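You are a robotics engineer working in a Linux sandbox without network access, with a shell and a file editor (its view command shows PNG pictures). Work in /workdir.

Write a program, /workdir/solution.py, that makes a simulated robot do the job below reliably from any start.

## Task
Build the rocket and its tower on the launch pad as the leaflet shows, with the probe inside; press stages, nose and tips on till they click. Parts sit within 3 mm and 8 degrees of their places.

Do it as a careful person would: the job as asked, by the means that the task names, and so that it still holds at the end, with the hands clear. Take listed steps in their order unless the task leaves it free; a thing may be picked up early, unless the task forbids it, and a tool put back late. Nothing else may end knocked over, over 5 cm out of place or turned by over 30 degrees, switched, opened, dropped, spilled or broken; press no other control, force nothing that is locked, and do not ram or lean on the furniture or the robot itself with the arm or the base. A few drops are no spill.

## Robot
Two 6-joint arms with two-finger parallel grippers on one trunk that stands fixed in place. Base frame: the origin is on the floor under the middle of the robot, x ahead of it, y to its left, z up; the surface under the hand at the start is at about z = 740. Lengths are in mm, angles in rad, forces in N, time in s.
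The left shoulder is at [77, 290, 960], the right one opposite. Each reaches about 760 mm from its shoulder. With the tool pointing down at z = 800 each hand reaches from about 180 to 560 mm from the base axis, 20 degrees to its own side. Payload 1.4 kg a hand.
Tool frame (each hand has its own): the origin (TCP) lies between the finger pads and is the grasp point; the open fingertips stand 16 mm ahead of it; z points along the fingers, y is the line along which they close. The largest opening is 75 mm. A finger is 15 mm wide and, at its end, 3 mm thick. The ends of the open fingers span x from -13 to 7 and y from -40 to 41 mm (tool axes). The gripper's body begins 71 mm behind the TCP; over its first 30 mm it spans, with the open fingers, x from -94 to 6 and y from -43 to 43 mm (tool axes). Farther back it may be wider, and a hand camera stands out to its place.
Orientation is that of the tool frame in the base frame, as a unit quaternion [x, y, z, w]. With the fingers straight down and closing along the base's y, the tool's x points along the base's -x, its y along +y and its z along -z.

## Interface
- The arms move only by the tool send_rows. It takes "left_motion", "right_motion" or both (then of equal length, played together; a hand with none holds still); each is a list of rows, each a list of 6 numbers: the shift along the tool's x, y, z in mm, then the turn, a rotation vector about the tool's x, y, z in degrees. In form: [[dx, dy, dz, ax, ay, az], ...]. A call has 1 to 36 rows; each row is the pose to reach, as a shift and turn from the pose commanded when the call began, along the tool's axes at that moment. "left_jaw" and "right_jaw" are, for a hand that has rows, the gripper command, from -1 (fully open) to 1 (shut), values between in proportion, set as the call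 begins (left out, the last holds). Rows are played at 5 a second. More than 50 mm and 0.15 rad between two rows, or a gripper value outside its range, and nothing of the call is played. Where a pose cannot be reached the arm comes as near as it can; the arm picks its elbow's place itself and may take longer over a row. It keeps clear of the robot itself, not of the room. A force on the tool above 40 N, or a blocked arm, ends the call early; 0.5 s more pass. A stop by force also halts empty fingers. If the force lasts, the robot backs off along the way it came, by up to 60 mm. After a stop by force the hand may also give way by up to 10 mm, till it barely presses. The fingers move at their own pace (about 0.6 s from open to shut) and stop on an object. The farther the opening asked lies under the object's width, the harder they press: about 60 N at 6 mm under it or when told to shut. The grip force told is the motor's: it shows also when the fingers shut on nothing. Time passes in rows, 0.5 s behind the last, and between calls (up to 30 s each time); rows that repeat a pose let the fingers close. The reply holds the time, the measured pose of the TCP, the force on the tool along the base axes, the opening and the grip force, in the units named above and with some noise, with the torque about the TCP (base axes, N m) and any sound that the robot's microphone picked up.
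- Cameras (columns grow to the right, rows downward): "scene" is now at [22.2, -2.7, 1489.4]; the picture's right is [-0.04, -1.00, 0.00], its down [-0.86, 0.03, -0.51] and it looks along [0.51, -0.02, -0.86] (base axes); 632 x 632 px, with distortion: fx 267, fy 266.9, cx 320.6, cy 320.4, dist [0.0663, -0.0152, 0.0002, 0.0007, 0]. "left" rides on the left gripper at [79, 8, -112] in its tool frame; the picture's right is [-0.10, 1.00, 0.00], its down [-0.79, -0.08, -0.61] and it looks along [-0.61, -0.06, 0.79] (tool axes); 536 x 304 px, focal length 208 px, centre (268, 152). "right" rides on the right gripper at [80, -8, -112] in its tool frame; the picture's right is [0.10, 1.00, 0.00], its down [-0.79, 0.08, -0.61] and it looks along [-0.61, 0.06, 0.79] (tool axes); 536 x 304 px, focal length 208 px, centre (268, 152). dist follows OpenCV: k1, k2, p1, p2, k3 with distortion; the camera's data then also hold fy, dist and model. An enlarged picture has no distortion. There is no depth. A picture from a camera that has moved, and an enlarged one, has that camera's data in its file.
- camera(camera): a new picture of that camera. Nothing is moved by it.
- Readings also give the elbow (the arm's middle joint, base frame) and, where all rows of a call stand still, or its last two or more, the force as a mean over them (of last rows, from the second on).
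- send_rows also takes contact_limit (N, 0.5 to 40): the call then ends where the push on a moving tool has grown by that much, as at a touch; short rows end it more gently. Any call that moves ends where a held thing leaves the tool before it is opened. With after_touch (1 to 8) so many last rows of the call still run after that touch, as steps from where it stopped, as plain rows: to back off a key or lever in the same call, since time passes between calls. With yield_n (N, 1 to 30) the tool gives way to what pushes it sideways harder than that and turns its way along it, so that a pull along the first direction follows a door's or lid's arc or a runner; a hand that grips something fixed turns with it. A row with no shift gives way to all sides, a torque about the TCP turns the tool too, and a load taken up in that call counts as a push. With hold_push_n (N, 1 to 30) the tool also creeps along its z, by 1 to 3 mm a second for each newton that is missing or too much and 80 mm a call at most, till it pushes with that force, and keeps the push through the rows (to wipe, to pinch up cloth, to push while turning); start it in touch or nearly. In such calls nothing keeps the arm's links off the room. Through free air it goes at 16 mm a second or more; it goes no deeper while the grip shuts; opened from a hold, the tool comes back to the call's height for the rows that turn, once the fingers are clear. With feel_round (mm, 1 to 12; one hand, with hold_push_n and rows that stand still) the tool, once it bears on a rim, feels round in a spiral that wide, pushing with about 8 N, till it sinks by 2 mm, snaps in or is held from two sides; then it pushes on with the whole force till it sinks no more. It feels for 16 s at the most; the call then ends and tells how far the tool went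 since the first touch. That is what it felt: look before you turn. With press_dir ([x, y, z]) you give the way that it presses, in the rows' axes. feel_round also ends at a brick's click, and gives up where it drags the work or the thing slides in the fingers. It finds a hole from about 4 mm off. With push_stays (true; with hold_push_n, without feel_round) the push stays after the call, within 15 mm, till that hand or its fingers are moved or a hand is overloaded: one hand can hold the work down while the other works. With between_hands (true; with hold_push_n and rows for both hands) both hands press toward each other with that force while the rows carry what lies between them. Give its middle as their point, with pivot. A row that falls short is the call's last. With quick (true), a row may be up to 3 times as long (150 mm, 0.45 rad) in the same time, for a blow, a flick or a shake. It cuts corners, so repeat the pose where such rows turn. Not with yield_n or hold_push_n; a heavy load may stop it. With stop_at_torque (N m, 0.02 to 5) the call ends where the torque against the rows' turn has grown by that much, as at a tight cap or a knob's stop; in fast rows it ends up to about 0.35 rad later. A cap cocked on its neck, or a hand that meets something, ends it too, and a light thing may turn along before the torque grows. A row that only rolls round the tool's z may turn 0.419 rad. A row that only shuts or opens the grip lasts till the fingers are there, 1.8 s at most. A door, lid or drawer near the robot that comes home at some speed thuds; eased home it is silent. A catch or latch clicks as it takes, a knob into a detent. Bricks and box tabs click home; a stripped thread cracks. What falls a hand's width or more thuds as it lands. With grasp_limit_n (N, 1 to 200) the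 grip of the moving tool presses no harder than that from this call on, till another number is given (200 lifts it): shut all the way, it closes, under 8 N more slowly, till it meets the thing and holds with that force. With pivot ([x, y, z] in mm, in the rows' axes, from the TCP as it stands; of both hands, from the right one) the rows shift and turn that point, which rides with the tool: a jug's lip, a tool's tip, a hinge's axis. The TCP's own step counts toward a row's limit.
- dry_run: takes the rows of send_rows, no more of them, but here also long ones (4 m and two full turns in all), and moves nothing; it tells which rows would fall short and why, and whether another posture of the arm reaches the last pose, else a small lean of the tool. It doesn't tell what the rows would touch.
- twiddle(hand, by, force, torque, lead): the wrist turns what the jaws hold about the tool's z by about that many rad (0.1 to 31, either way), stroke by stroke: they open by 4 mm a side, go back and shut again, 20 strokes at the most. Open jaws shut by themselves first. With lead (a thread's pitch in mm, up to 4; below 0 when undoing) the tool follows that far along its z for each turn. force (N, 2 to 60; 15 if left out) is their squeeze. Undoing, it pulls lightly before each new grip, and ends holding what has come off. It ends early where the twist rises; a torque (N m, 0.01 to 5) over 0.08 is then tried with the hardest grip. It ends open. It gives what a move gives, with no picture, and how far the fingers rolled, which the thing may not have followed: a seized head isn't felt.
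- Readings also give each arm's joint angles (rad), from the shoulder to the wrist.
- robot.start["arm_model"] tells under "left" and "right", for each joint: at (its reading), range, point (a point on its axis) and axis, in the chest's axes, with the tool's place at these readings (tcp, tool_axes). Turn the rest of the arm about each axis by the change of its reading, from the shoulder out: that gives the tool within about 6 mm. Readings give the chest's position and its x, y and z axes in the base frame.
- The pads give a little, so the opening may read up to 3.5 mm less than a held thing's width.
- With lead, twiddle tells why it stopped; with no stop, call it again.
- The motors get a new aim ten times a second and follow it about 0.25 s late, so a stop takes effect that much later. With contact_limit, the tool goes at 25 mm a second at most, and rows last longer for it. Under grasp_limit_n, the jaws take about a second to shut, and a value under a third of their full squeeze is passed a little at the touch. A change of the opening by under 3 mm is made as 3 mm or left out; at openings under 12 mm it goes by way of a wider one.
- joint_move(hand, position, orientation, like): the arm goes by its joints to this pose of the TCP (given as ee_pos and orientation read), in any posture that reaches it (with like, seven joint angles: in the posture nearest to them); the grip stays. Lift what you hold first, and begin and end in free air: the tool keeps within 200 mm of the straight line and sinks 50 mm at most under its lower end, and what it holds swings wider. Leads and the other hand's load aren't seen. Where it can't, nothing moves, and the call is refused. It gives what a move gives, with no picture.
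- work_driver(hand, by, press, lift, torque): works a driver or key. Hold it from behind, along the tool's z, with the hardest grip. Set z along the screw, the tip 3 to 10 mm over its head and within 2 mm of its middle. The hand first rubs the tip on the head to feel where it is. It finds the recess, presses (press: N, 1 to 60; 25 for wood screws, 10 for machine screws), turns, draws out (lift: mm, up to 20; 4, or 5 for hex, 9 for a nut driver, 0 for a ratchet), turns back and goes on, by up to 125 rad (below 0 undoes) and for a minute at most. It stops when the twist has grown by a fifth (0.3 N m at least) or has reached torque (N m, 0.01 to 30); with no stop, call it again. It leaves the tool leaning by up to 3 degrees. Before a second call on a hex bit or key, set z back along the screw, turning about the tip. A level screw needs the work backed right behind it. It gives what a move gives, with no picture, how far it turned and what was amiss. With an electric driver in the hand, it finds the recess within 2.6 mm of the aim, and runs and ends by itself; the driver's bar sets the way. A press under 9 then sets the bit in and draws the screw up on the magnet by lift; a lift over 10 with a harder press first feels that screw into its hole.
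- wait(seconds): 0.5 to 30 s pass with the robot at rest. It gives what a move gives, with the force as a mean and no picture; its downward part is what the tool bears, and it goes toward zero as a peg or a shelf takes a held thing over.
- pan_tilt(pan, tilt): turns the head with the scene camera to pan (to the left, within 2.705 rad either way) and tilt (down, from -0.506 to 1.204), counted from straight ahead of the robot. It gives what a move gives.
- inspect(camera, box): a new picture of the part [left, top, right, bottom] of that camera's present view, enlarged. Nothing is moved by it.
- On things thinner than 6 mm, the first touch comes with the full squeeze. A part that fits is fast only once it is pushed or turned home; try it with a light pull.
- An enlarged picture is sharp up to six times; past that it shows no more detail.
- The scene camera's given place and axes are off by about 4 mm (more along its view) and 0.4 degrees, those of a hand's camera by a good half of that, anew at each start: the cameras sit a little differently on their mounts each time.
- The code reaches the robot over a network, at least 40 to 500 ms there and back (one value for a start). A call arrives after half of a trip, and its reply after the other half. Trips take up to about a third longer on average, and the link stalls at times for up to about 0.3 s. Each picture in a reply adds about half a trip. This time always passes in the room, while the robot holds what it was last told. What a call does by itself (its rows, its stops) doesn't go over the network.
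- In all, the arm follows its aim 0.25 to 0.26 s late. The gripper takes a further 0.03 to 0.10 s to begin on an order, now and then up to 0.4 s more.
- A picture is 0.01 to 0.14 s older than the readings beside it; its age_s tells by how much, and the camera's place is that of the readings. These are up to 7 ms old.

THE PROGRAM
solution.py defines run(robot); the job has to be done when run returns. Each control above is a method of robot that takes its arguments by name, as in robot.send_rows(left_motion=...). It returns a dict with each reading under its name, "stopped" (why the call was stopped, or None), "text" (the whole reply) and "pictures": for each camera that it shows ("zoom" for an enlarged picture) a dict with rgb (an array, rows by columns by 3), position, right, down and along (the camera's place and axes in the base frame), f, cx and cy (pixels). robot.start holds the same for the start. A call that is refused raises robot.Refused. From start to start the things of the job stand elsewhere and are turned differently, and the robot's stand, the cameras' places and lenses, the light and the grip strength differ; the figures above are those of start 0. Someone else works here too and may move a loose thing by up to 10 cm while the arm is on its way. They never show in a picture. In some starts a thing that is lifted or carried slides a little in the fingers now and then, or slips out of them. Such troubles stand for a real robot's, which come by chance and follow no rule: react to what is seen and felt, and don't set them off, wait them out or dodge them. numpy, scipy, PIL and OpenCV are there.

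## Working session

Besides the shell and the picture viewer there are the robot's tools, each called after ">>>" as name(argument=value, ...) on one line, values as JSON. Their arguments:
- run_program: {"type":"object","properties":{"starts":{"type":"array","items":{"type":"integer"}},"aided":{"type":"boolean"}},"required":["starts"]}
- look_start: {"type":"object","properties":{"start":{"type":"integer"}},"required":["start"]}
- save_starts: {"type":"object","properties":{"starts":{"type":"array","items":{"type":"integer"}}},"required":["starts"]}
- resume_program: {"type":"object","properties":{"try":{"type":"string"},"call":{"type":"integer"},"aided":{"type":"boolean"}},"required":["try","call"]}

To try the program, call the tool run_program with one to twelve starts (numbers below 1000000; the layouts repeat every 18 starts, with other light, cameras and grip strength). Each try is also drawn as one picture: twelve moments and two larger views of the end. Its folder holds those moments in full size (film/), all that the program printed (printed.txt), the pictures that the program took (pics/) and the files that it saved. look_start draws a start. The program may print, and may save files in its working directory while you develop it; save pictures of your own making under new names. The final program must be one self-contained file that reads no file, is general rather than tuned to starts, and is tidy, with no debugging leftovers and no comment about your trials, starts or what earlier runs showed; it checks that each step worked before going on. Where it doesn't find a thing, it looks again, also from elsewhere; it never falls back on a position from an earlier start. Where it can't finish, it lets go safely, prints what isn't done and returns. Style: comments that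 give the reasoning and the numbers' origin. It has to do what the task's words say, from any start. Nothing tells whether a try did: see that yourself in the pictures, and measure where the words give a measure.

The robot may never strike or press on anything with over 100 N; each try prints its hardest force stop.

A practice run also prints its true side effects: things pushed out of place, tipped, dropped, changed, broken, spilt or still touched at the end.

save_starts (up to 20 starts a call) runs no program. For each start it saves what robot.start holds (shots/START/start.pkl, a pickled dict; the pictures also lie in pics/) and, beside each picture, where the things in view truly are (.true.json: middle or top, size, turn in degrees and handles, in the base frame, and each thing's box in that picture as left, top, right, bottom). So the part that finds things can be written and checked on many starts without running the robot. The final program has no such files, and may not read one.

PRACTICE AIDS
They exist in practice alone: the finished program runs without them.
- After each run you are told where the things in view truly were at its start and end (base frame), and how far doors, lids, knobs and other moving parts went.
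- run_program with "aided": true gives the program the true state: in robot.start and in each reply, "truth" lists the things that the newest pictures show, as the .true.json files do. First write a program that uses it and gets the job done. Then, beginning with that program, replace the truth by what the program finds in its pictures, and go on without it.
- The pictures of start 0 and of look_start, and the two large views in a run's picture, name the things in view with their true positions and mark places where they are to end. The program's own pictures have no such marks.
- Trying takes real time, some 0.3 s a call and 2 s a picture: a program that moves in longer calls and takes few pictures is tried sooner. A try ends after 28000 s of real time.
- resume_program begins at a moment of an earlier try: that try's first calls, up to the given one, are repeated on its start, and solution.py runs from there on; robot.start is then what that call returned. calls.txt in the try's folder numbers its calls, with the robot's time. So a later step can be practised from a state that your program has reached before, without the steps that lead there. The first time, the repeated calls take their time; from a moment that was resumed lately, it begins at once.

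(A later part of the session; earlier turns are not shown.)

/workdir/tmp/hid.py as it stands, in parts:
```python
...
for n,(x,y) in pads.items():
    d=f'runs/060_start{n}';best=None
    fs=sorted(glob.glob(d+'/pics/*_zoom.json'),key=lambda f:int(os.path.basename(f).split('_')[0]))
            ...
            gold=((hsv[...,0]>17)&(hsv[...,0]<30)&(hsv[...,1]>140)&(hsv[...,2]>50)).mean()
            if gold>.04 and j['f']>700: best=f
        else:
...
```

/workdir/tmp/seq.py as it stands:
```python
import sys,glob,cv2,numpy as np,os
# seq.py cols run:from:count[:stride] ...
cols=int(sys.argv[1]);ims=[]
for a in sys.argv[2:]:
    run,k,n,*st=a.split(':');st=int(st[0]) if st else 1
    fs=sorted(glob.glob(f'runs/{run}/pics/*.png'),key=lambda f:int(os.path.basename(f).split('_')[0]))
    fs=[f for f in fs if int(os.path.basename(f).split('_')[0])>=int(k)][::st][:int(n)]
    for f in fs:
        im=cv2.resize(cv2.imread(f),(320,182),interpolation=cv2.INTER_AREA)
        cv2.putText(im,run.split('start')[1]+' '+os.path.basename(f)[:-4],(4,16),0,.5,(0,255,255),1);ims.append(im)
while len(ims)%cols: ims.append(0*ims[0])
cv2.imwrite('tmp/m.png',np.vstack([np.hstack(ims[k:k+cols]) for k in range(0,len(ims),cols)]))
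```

View /workdir/tmp/a.png

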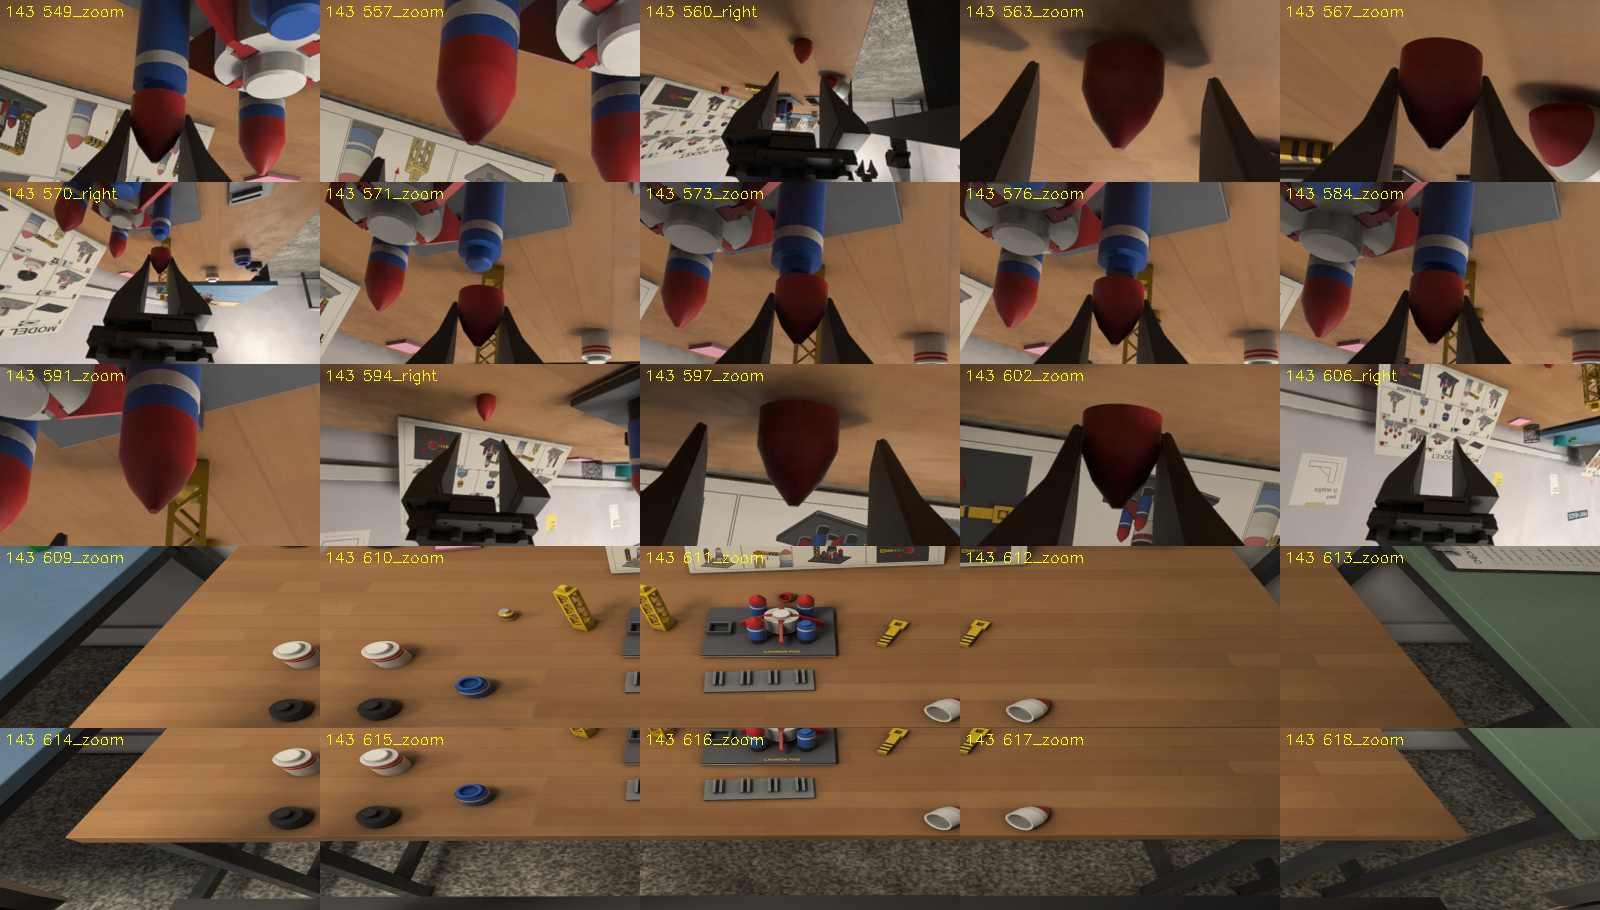

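View /workdir/tmp/b.png

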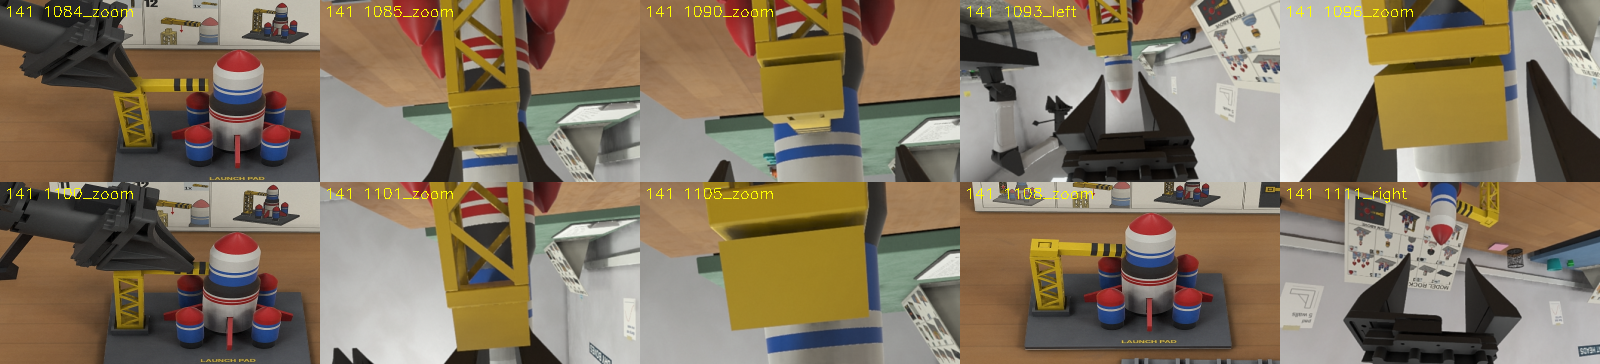

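```bash
cd /workdir && sed -i "s/^pads=.*/pads={136:(510,31),137:(560,-19),138:(510,-19),139:(561,31),140:(510,31),141:(561,-19),142:(460,-69),143:(560,31),144:(510,-69),145:(460,-69),146:(560,-19),147:(510,-69)}/; s/runs\/060_/runs\/062_/" tmp/hid.py && python3 tmp/hid.py probe && python3 tmp/hid.py fin; cat src/p7_plan.py
```

```text
# ---------------------------------------------------------------------------
# Planning: which hand, which grip, and where to put a part down if one grip cannot do it all.
# Everything stands on the table, so a hand that is clear at a pose is clear straight above it too.
# ---------------------------------------------------------------------------

FINGER_GAP = 5.0        # mm of air on each side of a part that the open fingers need at the least
STAND_BACK = 70.0       # mm from a hand-over at which a hand is clear of the other
MOVE_COST = 6.0         # an extra put-down counts as much as a tight and stretched grip
# Safety margins (mm) grow from the fingertips, whose place is known best, toward the arm.
HAND_MARGINS = np.r_[np.tile(0.8 + 0.04 * (16 - FINGER_BALLS[:, 2]), 2), np.full(len(HAND_BALLS), 5.0)]
BALL_GROUPS = [HAND_MARGINS < 1.4, (HAND_MARGINS >= 1.4) & (HAND_MARGINS < 5), HAND_MARGINS >= 5]


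# Columns round the robot's crossbar, mast and arm mounts that it keeps its hands out of, mapped with dry_run.
OWN_FRAME = np.array([(0, 0, 0, 166, 480, 0, 860), (0, 0, 0, 0, 0, 61, 1600)]
                     + [(65, y, 0, 0, 0, 65, 1005) for y in (-300, 300)], float)
FRAME_BALLS = np.r_[HAND_BALLS, [(0, y, z, 10) for y in (-20, 20) for z in (8, -40)]]


def frame_air(arm, q):
    """Air between the robot's frame and the hand as the robot reckons it, less the 10 mm that an aim runs ahead."""
    tools = arm.base @ forward(q)
    centres = FRAME_BALLS[:, :3] @ tools[:, :3, :3].transpose(0, 2, 1) + tools[:, None, :3, 3]
    return (distances(centres, OWN_FRAME) - FRAME_BALLS[:, 3]).min(1) - 10


def clearances(centres, radii, room):
    """Air (n, m) round balls (n, m, 3): over the table and from the columns near them."""
    air = centres[..., 2] - TABLE_Z
    if len(centres):
        low, high = centres.min((0, 1)), centres.max((0, 1))
        reach = room[:, 3:6].sum(1)[:, None] + radii.max() + 30
        near = room[((room[:, :2] > low[:2] - reach) & (room[:, :2] < high[:2] + reach)).all(1)
                    & (room[:, 6] > (centres[..., 2] - radii).min() - 30)]
        for k in range(0, len(centres), 64):
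            air[k:k + 64] = np.minimum(air[k:k + 64], distances(centres[k:k + 64], near))
    return air - radii


def arm_balls(arm, q):
    """Centres (n, m, 3) and radii of the balls that fill an arm and its hand at n joints."""
    tools = arm.shoulder.world() @ forward(q + arm.errors[0])
    centres, radii = zip(hand_balls(tools, arm.opening), link_balls(arm.base, q))
    return np.concatenate(centres, 1), np.concatenate(radii)


def arm_columns(arm, q):
    """Columns that hold an arm at the joints q: the other one may pass beside it or over it."""
    (centres,), radii = arm_balls(arm, q[None])
    return np.c_[centres[:, :2], np.zeros((len(radii), 3)), radii, centres[:, 2] + radii]


def posture_cost(q):
    """Rises toward the joints' ends, where a correction or a push has no room."""
    room = np.minimum(q - Q_MIN, Q_MAX - q) - [0.05, 0.05, 0.03, 0.05, 0.06, 0.08]
    cost = (np.exp(-np.maximum(room, 0) / [0.1, 0.1, 0.22, 0.12, 0.15, 0.1]) * [2, 2, 4, 3, 3, 2]).sum(-1)
    # The elbow's last 20 degrees add only 8 mm of reach, and there the readings are least true.
    cost += 12 * np.exp(-np.maximum(room[..., 2], 0) / 0.11) + 0.4 * q[..., 4] ** 2
    return np.where((room > 0).all(-1), cost, np.inf)


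def strain(q, points):
    """The robot ends a call when a joint lags by about 10 degrees. This passes 1 where a push of
    28 N (a usual click) straight down at `points`, in the arm's frame, would bring one that far."""
    frames = joint_frames(q)
    axes = np.stack([frames[:, k, :3, axis] for k, axis in enumerate(AXES)], 1)
    torques = np.cross(axes, points - frames[:, :6, :3, 3])[..., 2] * 28 / 1000
    return ((torques / STIFFNESS / (10 * DEG)) ** 4).sum(1)


def lean_of(tools):
    """How far the fingers point forward of straight down, away from the hand's camera."""
    return np.arctan2(-tools[..., 2, 0], -tools[..., 2, 2])


def hand_cost(tools, openings, room):
    centres, radii = hand_balls(tools, openings)
    air = clearances(centres, radii + HAND_MARGINS, room)
    least = np.array([air[:, group].min(1) for group in BALL_GROUPS])
    return np.where((least > 0).all(0), (2.5 * np.exp(-np.maximum(least, 0) / [[2], [3], [8]])).sum(0), np.inf)


class Router:
    """Weighs the ways of handling one part. `grips` are tool poses in its frame; if a hand holds it,
    that hold is the last of them. `troubles` are the (arm, tool pose) at which something has gone wrong."""

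    def __init__(self, arms, kind, troubles=(), held=None):
        self.arms, self.kind, self.troubles = arms, kind, troubles
        self.grips, self.widths, self.sound = kind.grips, kind.widths, kind.sound
        if held is not None:
            # A hold that is there already is not given up for a millimetre less air at its release.
            self.grips = np.r_[self.grips, [inverse(held.T)]]
            self.widths, self.sound = np.r_[self.widths, held.parent.opening - 2], np.r_[self.sound, held.parent.sound]

    def costs(self, T, room, rise, pressed):
        """For the part at T: the cost (arm, grip) of holding it there and up to `rise` mm higher,
        and which of its like turns gives that cost."""
        tools = T @ self.kind.alike[:, None] @ self.grips
        lean = lean_of(tools)
        level = np.abs(tools[..., 2, 1])
        # The hand's camera sees a part and what is under it best at a lean of about 25 degrees.
        base = ((lean - 25 * DEG) / (35 * DEG)) ** 2 + 8 * level + 3 * ~self.sound
        possible = (level < 0.7) & (lean > -55 * DEG) & (lean < 101 * DEG)
        openings = np.broadcast_to(self.widths, base.shape)[possible] + 2 * FINGER_GAP
        tools = tools[possible]
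        # The crossbar hides a part that lies close under it from a camera behind the fingers.
        sight = tools[:, None, :3] @ np.array([(60, 0, -84, 1), (40, 0, -56, 1)])[..., None]
        base[possible] += 3 * np.exp(-distances(sight[..., 0], OWN_FRAME[:1]).min(1) / 6)
        costs = np.full((len(self.arms),) + base.shape, np.inf)
        for cost, arm in zip(costs, self.arms):
            q = arm.joints_for(tools)
            with np.errstate(invalid='ignore'):
                c = base[possible] + np.maximum(posture_cost(q),
                                                0.7 * posture_cost(arm.joints_for(shift(0, 0, rise) @ tools)))
                if pressed:
                    c += np.fmin(strain(q, apply(inverse(arm.base), T[:3, 3])), 8)
            for trouble in (T for other, T in self.troubles if other is arm):
                c += 4 * np.exp(-(((tools - trouble)[:, :3] / [0.35, 0.35, 0.35, 30]) ** 2).sum((1, 2)))
            ok = np.isfinite(c)
            if ok.any():
                c[ok] += hand_cost(tools[ok], openings[ok], room)
                ok = np.isfinite(c)
            if ok.any():
                air = np.minimum(clearances(*link_balls(arm.base, q[ok]), room).min(1) - 12, frame_air(arm, q[ok]))
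                c[ok] += np.where(air > 0, 2 * np.exp(-np.maximum(air, 0) / 8), np.inf)
            cost[possible] = c
        return costs.min(1), costs.argmin(1)

    def station(self, T, room, rise=None, shorts=(0.0,), pressed=False):
        rise = rise or 0.5 * self.kind.height + 25
        found = [self.costs(shift(0, 0, short) @ T, room, rise - short, pressed) for short in shorts]
        costs = np.array([cost + short / 8 for (cost, _), short in zip(found, shorts)])
        best = costs.argmin(0)
        turn = np.choose(best, [turn for _, turn in found])
        return Station(T, T, costs.min(0), costs.min(0), turn, np.array(shorts)[best], False)

    def seat(self, T, room):
        station = self.station(T, room, self.kind.depth + 10, (0, 6, 12, 18) if self.kind is FIN else (0,),
                               self.kind.clicks)
        # Leaning back, the camera sees a round part end-on and misses its tilt; near level, it loses a small one.
        lean = lean_of(self.grips)
        blind = self.kind.round & (lean < -20 * DEG) | (self.kind is TIP) & (lean > 62 * DEG)
        cost = np.where(self.sound, station.cost + 1.5 * MOVE_COST * blind, np.inf)
        return station._replace(cost=cost, again=cost, seat=True)

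    def hand(self, arm):
        cost = np.full((len(self.arms), len(self.grips)), np.inf)
        cost[self.arms.index(arm), -1] = 0
        return Station(None, None, cost, None, None, None, False)

    def between(self, spots, room, rests):
        """Stations at the freest of the spots before each arm and between the arms. `rests` are the ways to let
        the part go, each at all turns, as (its pose, the pose that it then takes, an extra cost)."""
        air = np.minimum(distances(spots, room), 110)
        air[air < self.kind.shape.radius * 0.5 + 25] = -np.inf
        stations = []
        for y in 3 * (0, 280, -280):
            merit = air - 0.2 * np.linalg.norm(spots[:, :2] - (400, y), axis=1)
            if np.isfinite(merit.max()):
                spot = spots[merit.argmax()]
                air[np.linalg.norm(spots - spot, axis=1) < 100] = -np.inf
                for left, rest, extra in rests:
                    after = None if rest is left else self.station(on_table(*spot[:2]), room)
                    for place in (on_table(*spot[:2], yaw) for yaw in self.kind.yaws(left)):
                        here = self.station(place @ left, room)
                        stations.append(here._replace(cost=here.cost + extra, rest=place @ rest,
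                                                      again=(after or here).cost))
        return [station for station in stations if np.isfinite(station.cost.min())]


# A pose T at which a part may be taken or left, and the one at which it then comes to `rest`. For each arm
# and grip it has a cost, one for taking the part `again`, the like turn of the part that it needs, and how
# far `short` of the pose the part is let go where the fingers cannot follow (a fin).
Station = collections.namedtuple('Station', 'T rest cost again turn short seat')


def best_move(start, end):
    cost = start.cost + end.cost
    return cost.min(), np.unravel_index(cost.argmin(), cost.shape)


def best_detour(start, end, stations):
    """The cost of the cheapest way by one or two of the stations, and the first of them."""
    if not stations:
        return np.inf, None
    costs, again = (np.array([cost.ravel() for cost in part]) for part in zip(*((s.cost, s.again) for s in stations)))
    onward = (again + end.cost.ravel()).min(1)
    onward = np.minimum(onward, [((costs + c).min(1) + onward).min() + MOVE_COST for c in again])
    total = (costs + start.cost.ravel()).min(1) + MOVE_COST + onward
    return total.min(), stations[total.argmin()]


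def second_grips(kind, G, opening):
    """The cost of each grip for a second hand, while the first has the grip G and room to open by 15 mm.
    Those count that come from above, and so can stand the part on the table."""
    fit = kind.sound & (kind.grips[:, 2, 2] < -0.49)
    (first,), first_radii = hand_balls(G[None], opening + 15)
    air = np.inf
    for back in (0, 25):
        centres, radii = hand_balls(kind.grips[fit] @ shift(0, 0, -back), kind.widths[fit] + 20)
        air = np.minimum(air, (np.linalg.norm(centres[:, :, None] - first, axis=-1)
                               - radii[:, None] - first_radii).min((1, 2)))
    costs = np.full(len(fit), np.inf)
    costs[fit] = np.where(air > 5, 20 * np.exp(-air / 6), np.inf)
    return costs


def meeting(giver, taker, G, room, rng):
    """The pose for the part in one hand at which the other best takes it with the grip G; None if there is none.
    Before and after, each hand stands back along its fingers, and has a free way up from there."""
    places = np.c_[rng.uniform((330, -120, TABLE_Z + 130), (480, 120, TABLE_Z + 280), (20000, 3))]
    poses = np.array([pose(R, place) for R, place in zip(Rotation.random(len(places), rng).as_matrix(), places)])
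    joints = np.array([[arm.joints_for(poses @ grip @ shift(0, 0, -back)) for back in (0, STAND_BACK)]
                       for arm, grip in ((giver, inverse(giver.held.T)), (taker, G))])
    with np.errstate(invalid='ignore'):
        costs = posture_cost(joints).max(1).sum(0)
    for k in np.argsort(costs)[:np.isfinite(costs).sum()]:
        (give, gone), (take, ready) = joints[:, :, k]
        if all(frame_air(arm, q[None]) > 10 and clearances(*arm_balls(arm, q[None]), room).min() > 30
               and clearances(*arm_balls(arm, q[None]), arm_columns(other, other_q)).min() > 15
               for arm, q, other, other_q in ((taker, ready, giver, give), (giver, gone, taker, take))):
            return poses[k]


def best_shove(arms, body, room, spots, rng):
    """The arm, its tool's pose behind a body and the shift that push the body along its ground; None if there is
    no way to. A good one ends on free ground near the robot, and does not set a round part rolling."""
    T, router, pushes = body.world(), Router(arms, POINTER), []
    skin = apply(T, body.kind.shape.skin)
    middle, walls = skin.mean(0) * [1, 1, 0], room[room[:, 6] > skin[:, 2].min() + 2]
    for heading, length in itertools.product(np.arange(0, 360, 15) * DEG, (30, 50, 75)):
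        way = rot(2, heading)[:3, 0]
        air = distances(skin + np.linspace(0, length, 11)[:, None, None] * way, walls)
        jammed, end = (air == 0).sum(1), (middle + length * way)[:2]
        if jammed.max() <= jammed[0] + 3 and np.linalg.norm(spots[:, :2] - end, axis=1).min() < 25:
            rolling = (body.kind.round or body.kind is TAIL) * abs(np.cross(way, T[:3, 2])[2])
            pushes.append((length / 40 - min(air[-1].min(), 25) / 3 + np.linalg.norm(end - (400, 0)) / 50
                           + 3 * rolling + 2 * rng.random(), length, way))
    least, best = np.inf, None
    for cost, length, way in sorted(pushes, key=lambda push: push[0]):
        rear = ((skin - middle) @ way)[np.abs(np.cross(skin - middle, way)[:, 2]) < 10].min()
        for ground, gap in itertools.product((TABLE_Z, TABLE_Z + PAD_TOP), (14, 22)):
            if cost < least and ground < skin[:, 2].max() - 3:
                start, stroke = shift(*middle + (rear - gap) * way) @ shift(0, 0, ground), (length + gap - 7) * way
                hands = [router.costs(start, np.vstack([room, body.kind.room(T)]), 50, False)[0]]
                hands += [router.costs(shift(*share * stroke) @ start, room, 0, False)[0] for share in (0.3, 0.65, 1)]
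                total = cost + np.mean(hands, axis=0)
                if total.min() < least:
                    i, g = np.unravel_index(total.argmin(), total.shape)
                    # For a flat part the fingertips go down from 3.5 mm over the ground to 1.
                    down = 2.5 * (skin[:, 2].max() < ground + 10)
                    least, best = total.min(), (arms[i], shift(0, 0, -down) @ start @ POINTER.grips[g], stroke)
    return best


def climb(q):
    """Joints on a way up from q in steps of 20 mm: straight up, and toward the shoulder where the arm is too short."""
    T = forward(q)
    inward, back, way = -unit(T[:2, 3]), 0, [q]
    elbow = np.clip(q[2], Q_MIN[2], -60 * DEG)      # a straighter one gains 6 mm, and follows badly
    for up in range(20, 260, 20):
        while not (higher := backward(shift(*inward * back, up) @ T))[2] > elbow + up / 1000 and back < 300:
            back += 5
        if np.isfinite(higher).all():
            way.append(np.clip(higher, Q_MIN, Q_MAX))
    return np.array(way)


def travel_path(arm, goal, room, load):
    """A way from where the arm is up, across and down to the joints `goal`, and the pace (mm a row)
    that the air along it allows. `load` are balls in the tool frame."""
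    widened = room + [0, 0, 0, 0, 0, 80, 0]     # a thing may have been moved since it was last seen

    def survey(q):
        """The air at each of some joints, and a cost for it. A fast tool strays by centimetres."""
        tools = arm.shoulder.world() @ forward(q + arm.errors[0])
        carried = load[:, :3] @ tools[:, :3, :3].transpose(0, 2, 1) + tools[:, None, :3, 3], load[:, 3]
        centres, radii = zip(arm_balls(arm, q), carried)
        centres, radii = np.concatenate(centres, 1), np.concatenate(radii)
        air = np.minimum(clearances(centres, radii, room).min(1), frame_air(arm, q) + 10)
        unsafe = clearances(centres[:, ::4], radii[::4], widened).min(1) < 10
        return air, np.maximum(35 - air, 0) ** 2 / 15 + 200 * (air < 3) + 4 * unsafe

    def across(a, b):
        return np.linspace(a, b, int(np.abs(b - a) @ [500, 500, 400, 250, 180, 130] / 25) + 3)[1:-1]

    def effort(a, b):
        return np.abs(b - a) @ [30, 30, 30, 12, 9, 6]

    def climbing(way):
        """Going straight up or down is safe however little air there is."""
        places = forward(way)[:, :2, 3]
        return np.cumsum(2 + np.clip(np.linalg.norm(places - places[0], axis=1) / 10, 0.05, 1) * survey(way)[1])

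    ups, downs = climb(arm.q), climb(goal)
    leave, arrive = climbing(ups), climbing(downs)
    best = np.inf, None
    for bound, i, j in sorted((leave[i] + arrive[j] + effort(a, b), i, j)
                              for i, a in enumerate(ups) for j, b in enumerate(downs) if i % 2 == j % 2 == 0):
        if bound < best[0]:
            middle = np.vstack([ups[i], across(ups[i], downs[j]), downs[j]])
            total = bound + survey(middle)[1].sum()
            if total < best[0]:
                best = total, np.vstack([ups[1:i], middle, downs[:j][::-1]])
    DEV.log('    travel', len(best[1]), survey(best[1])[0].round()[::2].astype(int))  # dev
    return best[1], np.clip(0.8 * survey(best[1])[0], 8, 45)
```

View /workdir/tmp/probe.png

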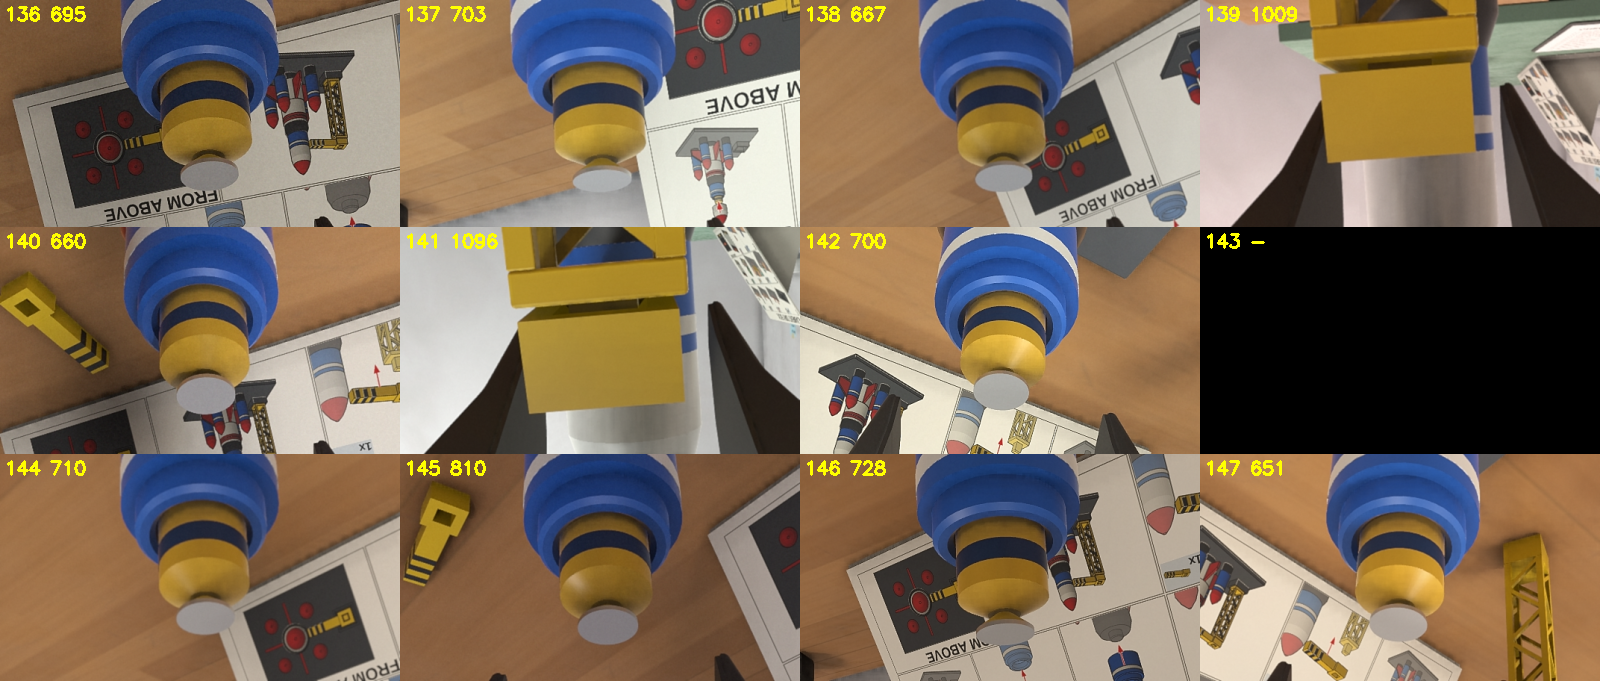

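View /workdir/tmp/fin.png

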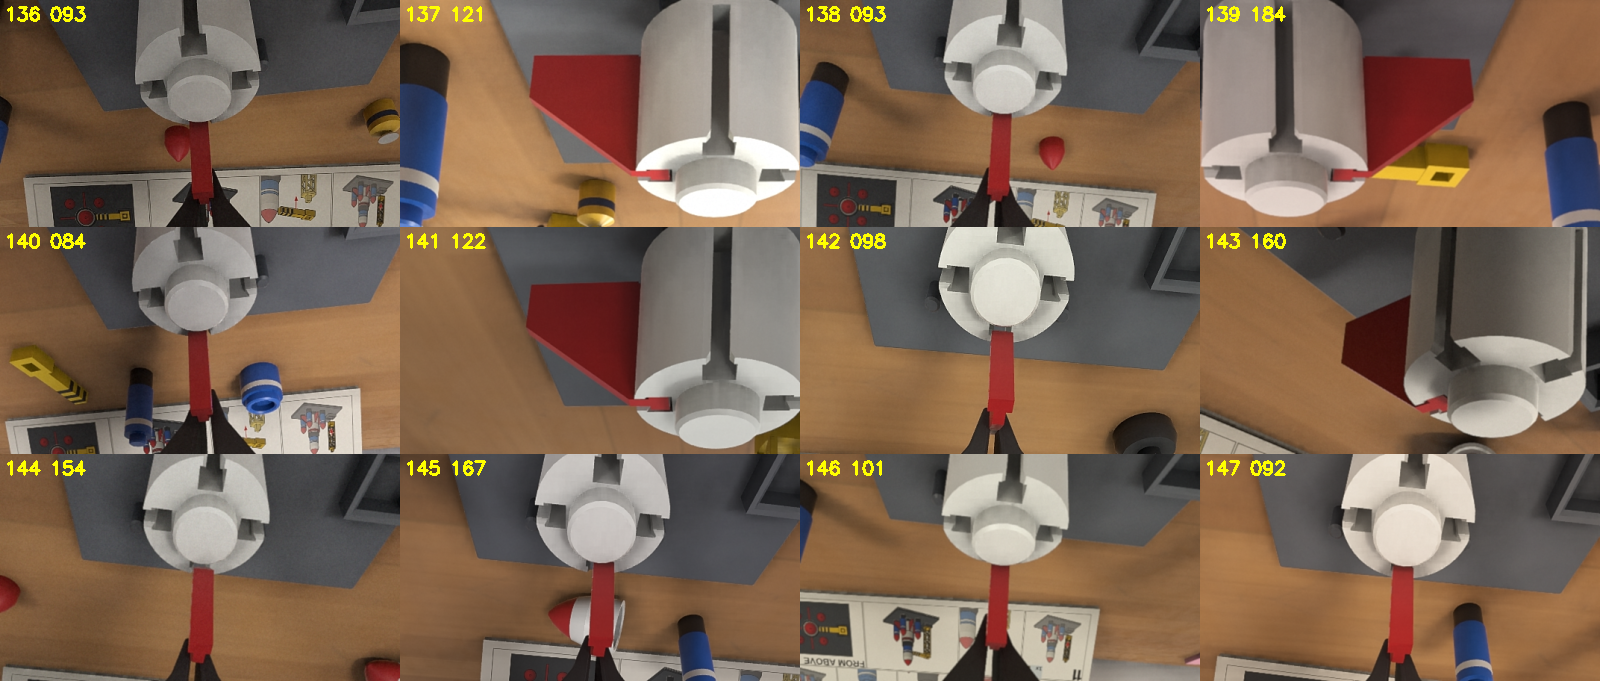

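```bash
cd /workdir && sed -i "s/if gold>.04 and j\['f'\]>700: best=f/blue=((hsv[...,0]>100)\&(hsv[...,0]<125)\&(hsv[...,1]>120)).mean()\n            if gold>.04 and gold<.6 and blue>.08 and j['f']>700 and abs(j['along'][2])>.3: best=f/" tmp/hid.py && python3 tmp/hid.py probe; cat src/p8b_scene.py
```

```text
# ---------------------------------------------------------------------------
# The scene: all bodies, the cameras that measure them, and the arms' ways between them
# ---------------------------------------------------------------------------

SHAPE_ERROR = spread(0.15, 0.1)             # how well the shapes above match the real parts
UNPLACED = spread((0, 0, 20), (30, 30, 0))  # all that is known is that it rests on the table
SLID = spread((2, 8, 2), (4, 0.5, 4))       # how a part may slide between the pads, along the tool's axes
JOLTED = spread(2.0, (1.0, 1.0, 3.0))       # and how it may have moved in its seat
IN_RACK = spread((1.0, 0.3, 1.0), (1.5, 0.4, 0.2))


def box_round(points, view, zoom):
    """The part of a camera's view that shows some points (in its frame), enlarged by no more than `zoom`."""
    pixels = np.clip(view.pixels(points), 0, view.size)
    half = view.size * np.clip(((np.ptp(pixels, axis=0) + 24) / view.size).max(), 1 / zoom, 1) / 2
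    middle = np.clip((pixels.min(0) + pixels.max(0)) / 2, half, view.size - half)
    return [int(round(v)) for v in (*(middle - half), *(middle + half))]


class Scene:
    def __init__(self, robot):
        self.robot, self.belief, self.rng = robot, Belief(), np.random.default_rng(0)
        self.arms = [Arm(robot, self.belief, name) for name in ('left', 'right')]
        self.head = None
        self.pad, rack = Body(self.belief, PAD), Body(self.belief, RACK)
        self.stock = ([self.pad, rack] + [Body(self.belief, FIN, rack, slot, IN_RACK) for slot in RACK_SLOTS]
                      + [Body(self.belief, kind) for kind, _, _ in STEPS if kind is not FIN])
        self.clutter, self.spots = np.zeros((0, 7)), None

    def bodies(self):
        """Those whose places are known."""
        return [body for body in self.stock if not any(b.lost for b in body.line())]

    def room(self, *without):
        return np.vstack([b.kind.room(b.world()) for b in self.bodies() if b not in without] + [self.clutter])

    def outline(self, body):
        return apply(body.world(), body.kind.shape.corners)

    # -- measuring --

    def things(self, viewer):
        """The bodies, the hand from which they are seen, and one that holds something."""
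        hands = [shape for arm in self.arms if arm is viewer or arm.held for shape in arm.own_shapes(arm.world())]
        return [(b.kind.shape, b.world()) for b in self.bodies()] + hands

    def fit(self, body, picture, camera, looser=0):
        """Fits one body in a picture from the frame `camera`. Also gives what that measures in the filter."""
        pivot = body.world()
        A = adjoint(inverse(pivot)) @ (body.jacobian() - camera.jacobian())
        return Fit(picture, camera.world() @ picture.turn, self.things(camera.parent), [self.bodies().index(body)],
                   pivot, A @ self.belief.P @ A.T + looser, self.rng), A

    def find_roll(self, body, picture, camera):
        """A tail that lies may have rolled its slots any way: this takes the roll that fits best."""
        def share(roll):
            body.relabel(rot(2, roll))
            fit, _ = self.fit(body, picture, camera, np.diag(spread((2, 2, 4), 1) ** 2))
            body.relabel(rot(2, -roll))
            return fit.share + 0.05 * (roll == 0)

        if roll := max(np.arange(-4, 5) * 10 * DEG, key=share):
            DEV.log('    rolled', roll / DEG)  # dev
            body.relabel(rot(2, roll))
            body.loosen(spread((2, 2, 4), 1))

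    def measure(self, body, picture, camera, wary=False):
        """True if the body's edges are met about where they are expected. It also tries whether
        a held one has slid in the fingers and, if `wary`, whether any other has shifted a little."""
        held = isinstance(body.parent, Arm)
        if wary and not held and body.kind is TAIL and abs(body.world()[2, 2]) < 0.7:
            self.find_roll(body, picture, camera)
        fit, A = self.fit(body, picture, camera)
        if (wary or held) and fit.count and fit.share < 0.85:
            if held:
                sigma, axes = SLID, inverse(body.T) @ shift(*PINCH)
            elif body.parent:
                sigma, axes = JOLTED, np.eye(4)
            else:
                sigma = 2 * ON_TABLE if body.world()[2, 2] > 0.999 else np.maximum(2 * ON_TABLE, spread(6, 2))
                axes = inverse(body.world()) @ self.middle(body)
            B = adjoint(axes) * sigma
            wider, _ = self.fit(body, picture, camera, B @ B.T)
            if wider.share > max(fit.share + 0.15, 0.58):
                DEV.log('    slid', body.kind.name, fit.share, wider.share, wider.twist / spread(1, 1))  # dev
                body.loosen(sigma, axes)
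                fit = wider
        body.last = (fit.count, fit.share, fit.surprise if fit.count else 0)  # dev
        if fit.share > 0.45 and fit.surprise < 5:
            self.belief.update(A, *fit.measurement(SHAPE_ERROR))
            body.doubts = 0
            return True
        body.doubts += fit.count > 30 and fit.share < 0.3
        return False

    def orient(self, picture, camera, bodies, floor):
        """Fits some bodies as a whole: that tells the camera's error more surely than any one of them.
        `floor` allows for the errors of their own poses. True if enough of them was met."""
        T = camera.world()
        A = adjoint(inverse(T)) @ (self.pad.jacobian() - camera.jacobian())
        fit = Fit(picture, T, self.things(camera.parent), [self.bodies().index(body) for body in bodies], T,
                  A @ self.belief.P @ A.T, self.rng)
        DEV.log('      pic orient', fit.count, fit.share, fit.twist / spread(1, 1))  # dev
        if fit.share > 0.3:
            self.belief.update(A, *fit.measurement(floor))
        return fit.share > 0.3

    def observe(self, picture, camera, bodies=None, focus=None):
        """Measures some bodies or all, one in the hand last. Gives those that were met."""
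        bodies = sorted(bodies or self.bodies(), key=lambda body: isinstance(body.parent, Arm))
        seen = [body for body in bodies if self.measure(body, picture, camera, body is focus)]  # dev
        DEV.observed(self, picture, camera, bodies)  # dev
        return seen  # dev
        return [body for body in bodies if self.measure(body, picture, camera, body is focus)]

    def compare(self, picture, camera, *bodies):
        """Measures what is built and some more bodies in one picture. Gives those that were met."""
        built = [body for body in self.bodies() if body.built]
        self.orient(picture, camera, [body for body in built if body.kind is not TOWER_ARM and body.kind is not TOWER],
                    spread(0.1, 0.4))
        return self.observe(picture, camera, built + list(bodies))

    def picture(self, arm, points):
        """A picture from the hand, enlarged on some points by up to four times."""
        return arm.picture(box_round(apply(inverse(arm.camera.world()), points), arm.view, 4))

    def head_picture(self, points):
        box = box_round(apply(inverse(self.head.world()), points), self.view, 6)
        return Picture(self.robot.inspect(camera='scene', box=box)['pictures']['zoom'])

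    def look_round(self, arm):
        picture = arm.picture()
        self.orient(picture, arm.camera, [body for body in self.bodies() if body is not arm.held], spread(0.2, 1.0))
        return self.observe(picture, arm.camera)

    def look_at(self, arm, body):
        """True if an enlarged picture from the hand shows the body."""
        return body in self.observe(self.picture(arm, self.outline(body)), arm.camera, body.line()[::-1], body)

    def viewpoints(self, body):
        """Free poses of the hands over a body, as (arm, joints), those that show most of its edges first."""
        centre, room, found = self.middle(body)[:3, 3], self.room(), []
        index = self.bodies().index(body)
        for arm, heading, lean, ahead, up in itertools.product(self.arms, (-50, -15, 15, 50), (0, 20, 40),
                                                               (-40, 20, 70), (70, 140)):
            toward = np.arctan2(*(centre - arm.base[:3, 3])[1::-1]) + heading * DEG
            T = shift(*centre) @ rot(2, toward) @ shift(ahead, 0, up) @ rot(1, -lean * DEG) @ TOOL_DOWN
            q = arm.joints_for(T)
            if (np.isfinite(posture_cost(q)) and frame_air(arm, q[None]) > 10
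                    and clearances(*hand_balls(T[None], FULL_OPENING), room).min() > 20):
                edges = Edges(arm.view, T @ arm.camera.T, self.things(None) + arm.own_shapes(T), [index], 0)
                found.append((arm.view.inside(edges.pixel, 15).sum() / (100 + up), arm, q))
        return [(arm, q) for merit, arm, q in sorted(found, key=lambda option: -option[0]) if merit > 0.08]

    def look_for(self, body):
        """True if a body shows from one of the three best viewpoints that are well apart."""
        views = self.viewpoints(body)
        for _ in range(3):
            if views:
                arm, q = views[0]
                self.travel(arm, q)
                self.look_round(arm)
                if self.look_at(arm, body):
                    return True
                views = [view for view in views if view[0] is not arm or np.abs(view[1] - q).max() > 0.5]
        return False

    def calibrate(self, arm):
        """The hand's camera is degrees off at first: three views of the table show by how much."""
        pad = self.pad.world()[:3, 3]
        toward = np.arctan2(*(pad - arm.base[:3, 3])[1::-1])
        for heading, lean in ((0, 25), (35, 15), (-35, 30)):
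            T = (shift(min(pad[0], 510), pad[1], TABLE_Z + 215) @ rot(2, toward + heading * DEG) @ shift(-120, 0, 0)
                 @ rot(1, -lean * DEG) @ TOOL_DOWN)
            q = arm.joints_for(T)
            if np.isfinite(q).all():
                self.travel(arm, np.clip(q, Q_MIN, Q_MAX))
                picture = arm.picture()
                if self.orient(picture, arm.camera, self.bodies(), spread(0.3, 2.0)):
                    self.observe(picture, arm.camera)

    # -- finding --

    def as_kind(self, body):
        """A body with all that stands on it."""
        things = [(b.kind.shape, inverse(body.world()) @ b.world()) for b in self.stock if body in b.line()]
        return body.kind if len(things) == 1 else Assembly(things)

    def relocate(self, plan, camera, wanted):
        """Seeks some bodies anywhere in a plan. Those that it does not show stay as they were."""
        survey = Survey(plan, self.rng, None if self.pad in wanted else self.pad.world(), self.room(*wanted),
                        {body.kind for body in wanted if body.fallen})
        wanted = [body for body in wanted if not any(b in wanted for b in body.line()[1:])]
        for body in self.bodies():
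            if not any(b in wanted for b in body.line()):
                survey.strike_out(body.kind.shape, body.world())
        kinds = [self.as_kind(body) for body in wanted]
        found = survey.find(kinds)
        placed = []
        while found:
            # Like bodies go to the nearest of the places found.
            _, i, j = min((np.linalg.norm((body.world() - T)[:3, 3]), i, j) for i, body in enumerate(wanted)
                          for j, (kind, T) in enumerate(found) if kinds[i] is kind and body not in placed)
            body, T = wanted[i], found.pop(j)[1]
            DEV.log('  found', body.kind.name, T[:3, 3], round(T[2, 2], 2), 'was', body.world()[:3, 3] if not body.lost else '-')  # dev
            # One that touches another may lean on it.
            leans = self.spots is not None and body.kind not in (PAD, RACK) and distances(
                apply(T, body.kind.shape.skin), self.room(body)).min() < 4
            self.rest(body, T, LEANING if leans else 0.6 * ON_TABLE)
            body.lost, body.built, body.doubts = False, body is self.pad, 0
            placed.append(body)
        for body in placed:
            # It was found relative to the camera, and so shares the camera's error.
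            self.unsettle(body, UNPLACED)
            A = adjoint(inverse(self.middle(body)))[2:5] @ (body.jacobian() - camera.jacobian())
            self.belief.update(A, np.diag((0.4 * ON_TABLE[2:5]) ** -2), np.zeros(3))
            self.measure(body, plan, camera)
        return survey

    def rest(self, body, T, sigma):
        """Puts a body on the table. One that lies may do so at a somewhat other slope than its kind's,
        and the tail may have rolled any of its slots up."""
        if T[2, 2] < 0.99:
            sigma = np.maximum(sigma, spread((4, 4, 0), (0, 0, 0.7)))
        body.put(None, T, spread((0, 0, 20 * (body.kind is TAIL and T[2, 2] < 0.99)), 0))
        self.unsettle(body, sigma)

    def unsettle(self, body, sigma):
        """Allows that a body has moved; `sigma` holds along the base's axes, about the body's middle."""
        body.loosen(sigma, inverse(body.world()) @ self.middle(body))

    def middle(self, body):
        return shift(*apply(body.world(), body.kind.shape.centre))

    def unsure(self):
        return [body for body in self.stock
                if body.lost or (body.doubts > 1 and not body.built and not isinstance(body.parent, Arm))]

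    def survey(self):
        """Takes the whole table in from the head, with the arms out of the way."""
        for arm in self.arms:
            self.park(arm)
        if self.head is None:
            self.robot.pan_tilt(pan=0.0, tilt=0.95)
            self.view = Picture(self.robot.camera(camera='scene')['pictures']['scene'])
            self.head = Frame(self.belief, None, self.view.given, spread(0.4, (4, 4, 7)))
        view, side = self.view, 0.5 * self.view.f
        corners = view.pixels(apply(inverse(view.given), [(x, y, TABLE_Z) for x in PLAN_X for y in PLAN_Y]))
        low, high = np.clip(corners.min(0), 0, view.size), np.clip(corners.max(0), 0, view.size) - side
        lefts, tops = (np.linspace(a, b, int((b - a) / (0.95 * side)) + 2) for a, b in zip(low, high))
        tiles = [Picture(self.robot.inspect(camera='scene', box=[int(v) for v in (u, v, u + side, v + side)])
                         ['pictures']['zoom']) for v in tops for u in lefts]
        plan = table_plan(tiles, self.head.world())
        DEV.plan(plan, tiles)  # dev
        loose = [body for body in self.bodies() if not body.built and not isinstance(body.parent, Arm)]
        for body in loose:
            if not self.measure(body, plan, self.head):
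                body.doubts = 2
        survey = self.relocate(plan, self.head, self.unsure())
        if self.spots is None:
            self.clutter, self.spots = survey.clutter(), survey.spots()
        DEV.observed(self, plan, self.head, self.bodies())  # dev

    def glance(self, arm):
        """Seeks what is in doubt in one picture from the hand. A wrong pose on the table may pass in a
        picture that is not enlarged, so there the other ways to rest are tried in any case."""
        picture, suspect = arm.picture(), [body for body in self.unsure() if body.parent is None]
        self.observe(picture, arm.camera)
        if wanted := list(dict.fromkeys(suspect + self.unsure())):
            with contextlib.suppress(Setback):      # the hand may be looking past the table
                self.relocate(table_plan([picture], arm.camera.world()), arm.camera, wanted)

    def search(self):
        """The head does not see behind the rocket or close under itself: the hands look there."""
        for x, y, lean in ((270, 130, -20), (400, 130, 15), (400, 350, 10), (480, 150, 35)):
            for arm in self.arms:
                if self.unsure():
                    T = shift(x, y * arm.side, TABLE_Z + 230) @ rot(2, -20 * DEG * arm.side) @ rot(1, -lean * DEG)
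                    self.travel(arm, arm.joints_above(shift(0, 0, -60) @ T @ TOOL_DOWN, 60))
                    self.glance(arm)

    # -- moving --

    def load(self, arm):
        """Balls in the tool frame that cover what the hand holds."""
        if arm.held is None:
            return np.zeros((0, 4))
        corners = arm.held.kind.shape.corners
        corners = corners[::len(corners) // 60 + 1]
        return np.c_[apply(arm.held.T, corners), np.full(len(corners), 2.0)]

    def move(self, arm, q, **options):
        """Takes an arm to the joints q, clear of everything, and of the other arm if that is out over the table."""
        room = [arm_columns(other, other.q) for other in self.arms if other is not arm and not other.parked()]
        arm.follow(*travel_path(arm, q, np.vstack(room + [self.room(arm.held)]), self.load(arm)), **options)
        if arm.calls > 15:
            arm.resync()
        if arm.q[2] < -50 * DEG:
            arm.take_readings(self.robot.wait(seconds=3))     # a stretched arm is slow to come to rest

    def park(self, arm):
        if not arm.parked():
            self.move(arm, arm.park)

    def travel(self, arm, q, **options):
        for other in self.arms:
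            if other is not arm:
                self.park(other)
        self.move(arm, q, **options)
```

View /workdir/tmp/probe.png

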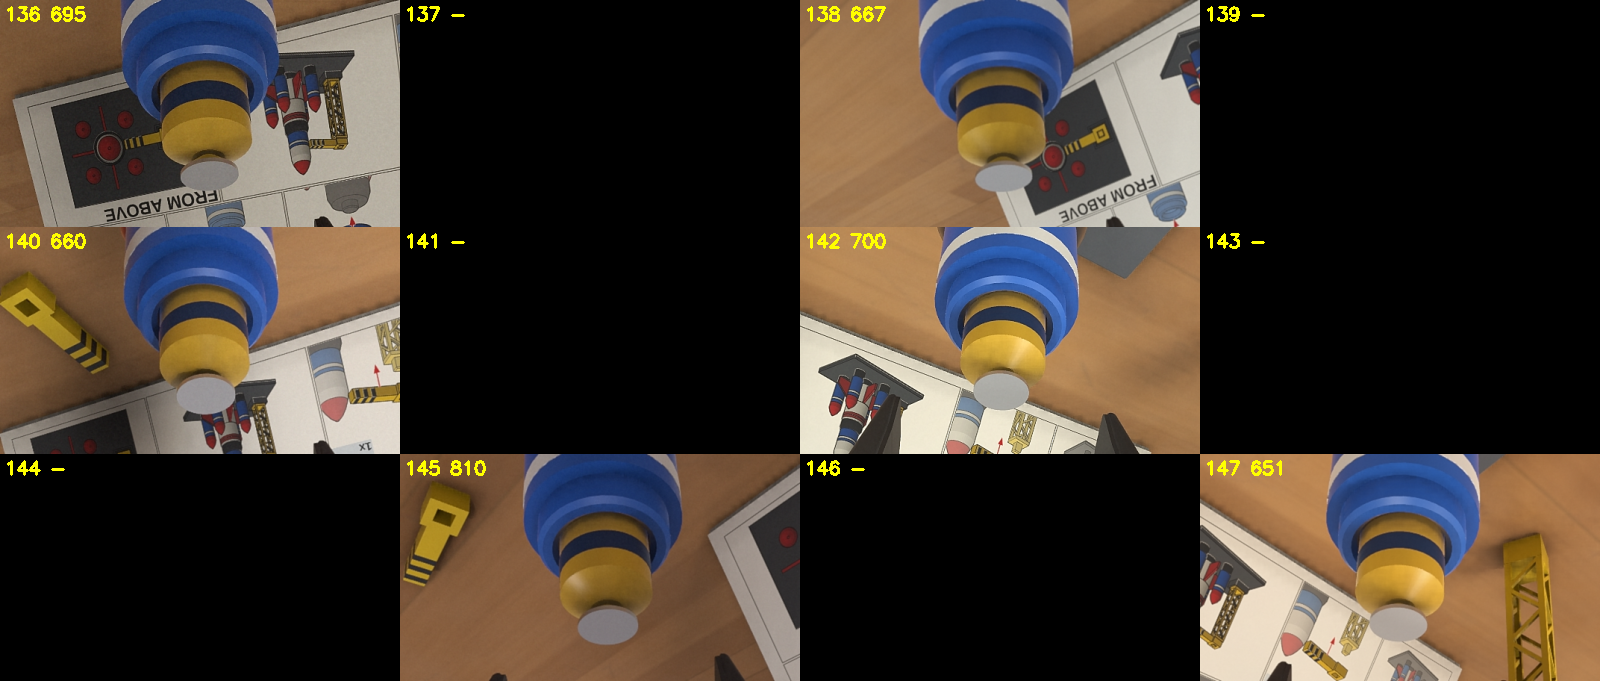

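```bash
cd /workdir && python3 tmp/seq.py 6 062_start139:850:18:1 062_start141:940:18:1
```

```text
(no output)
```

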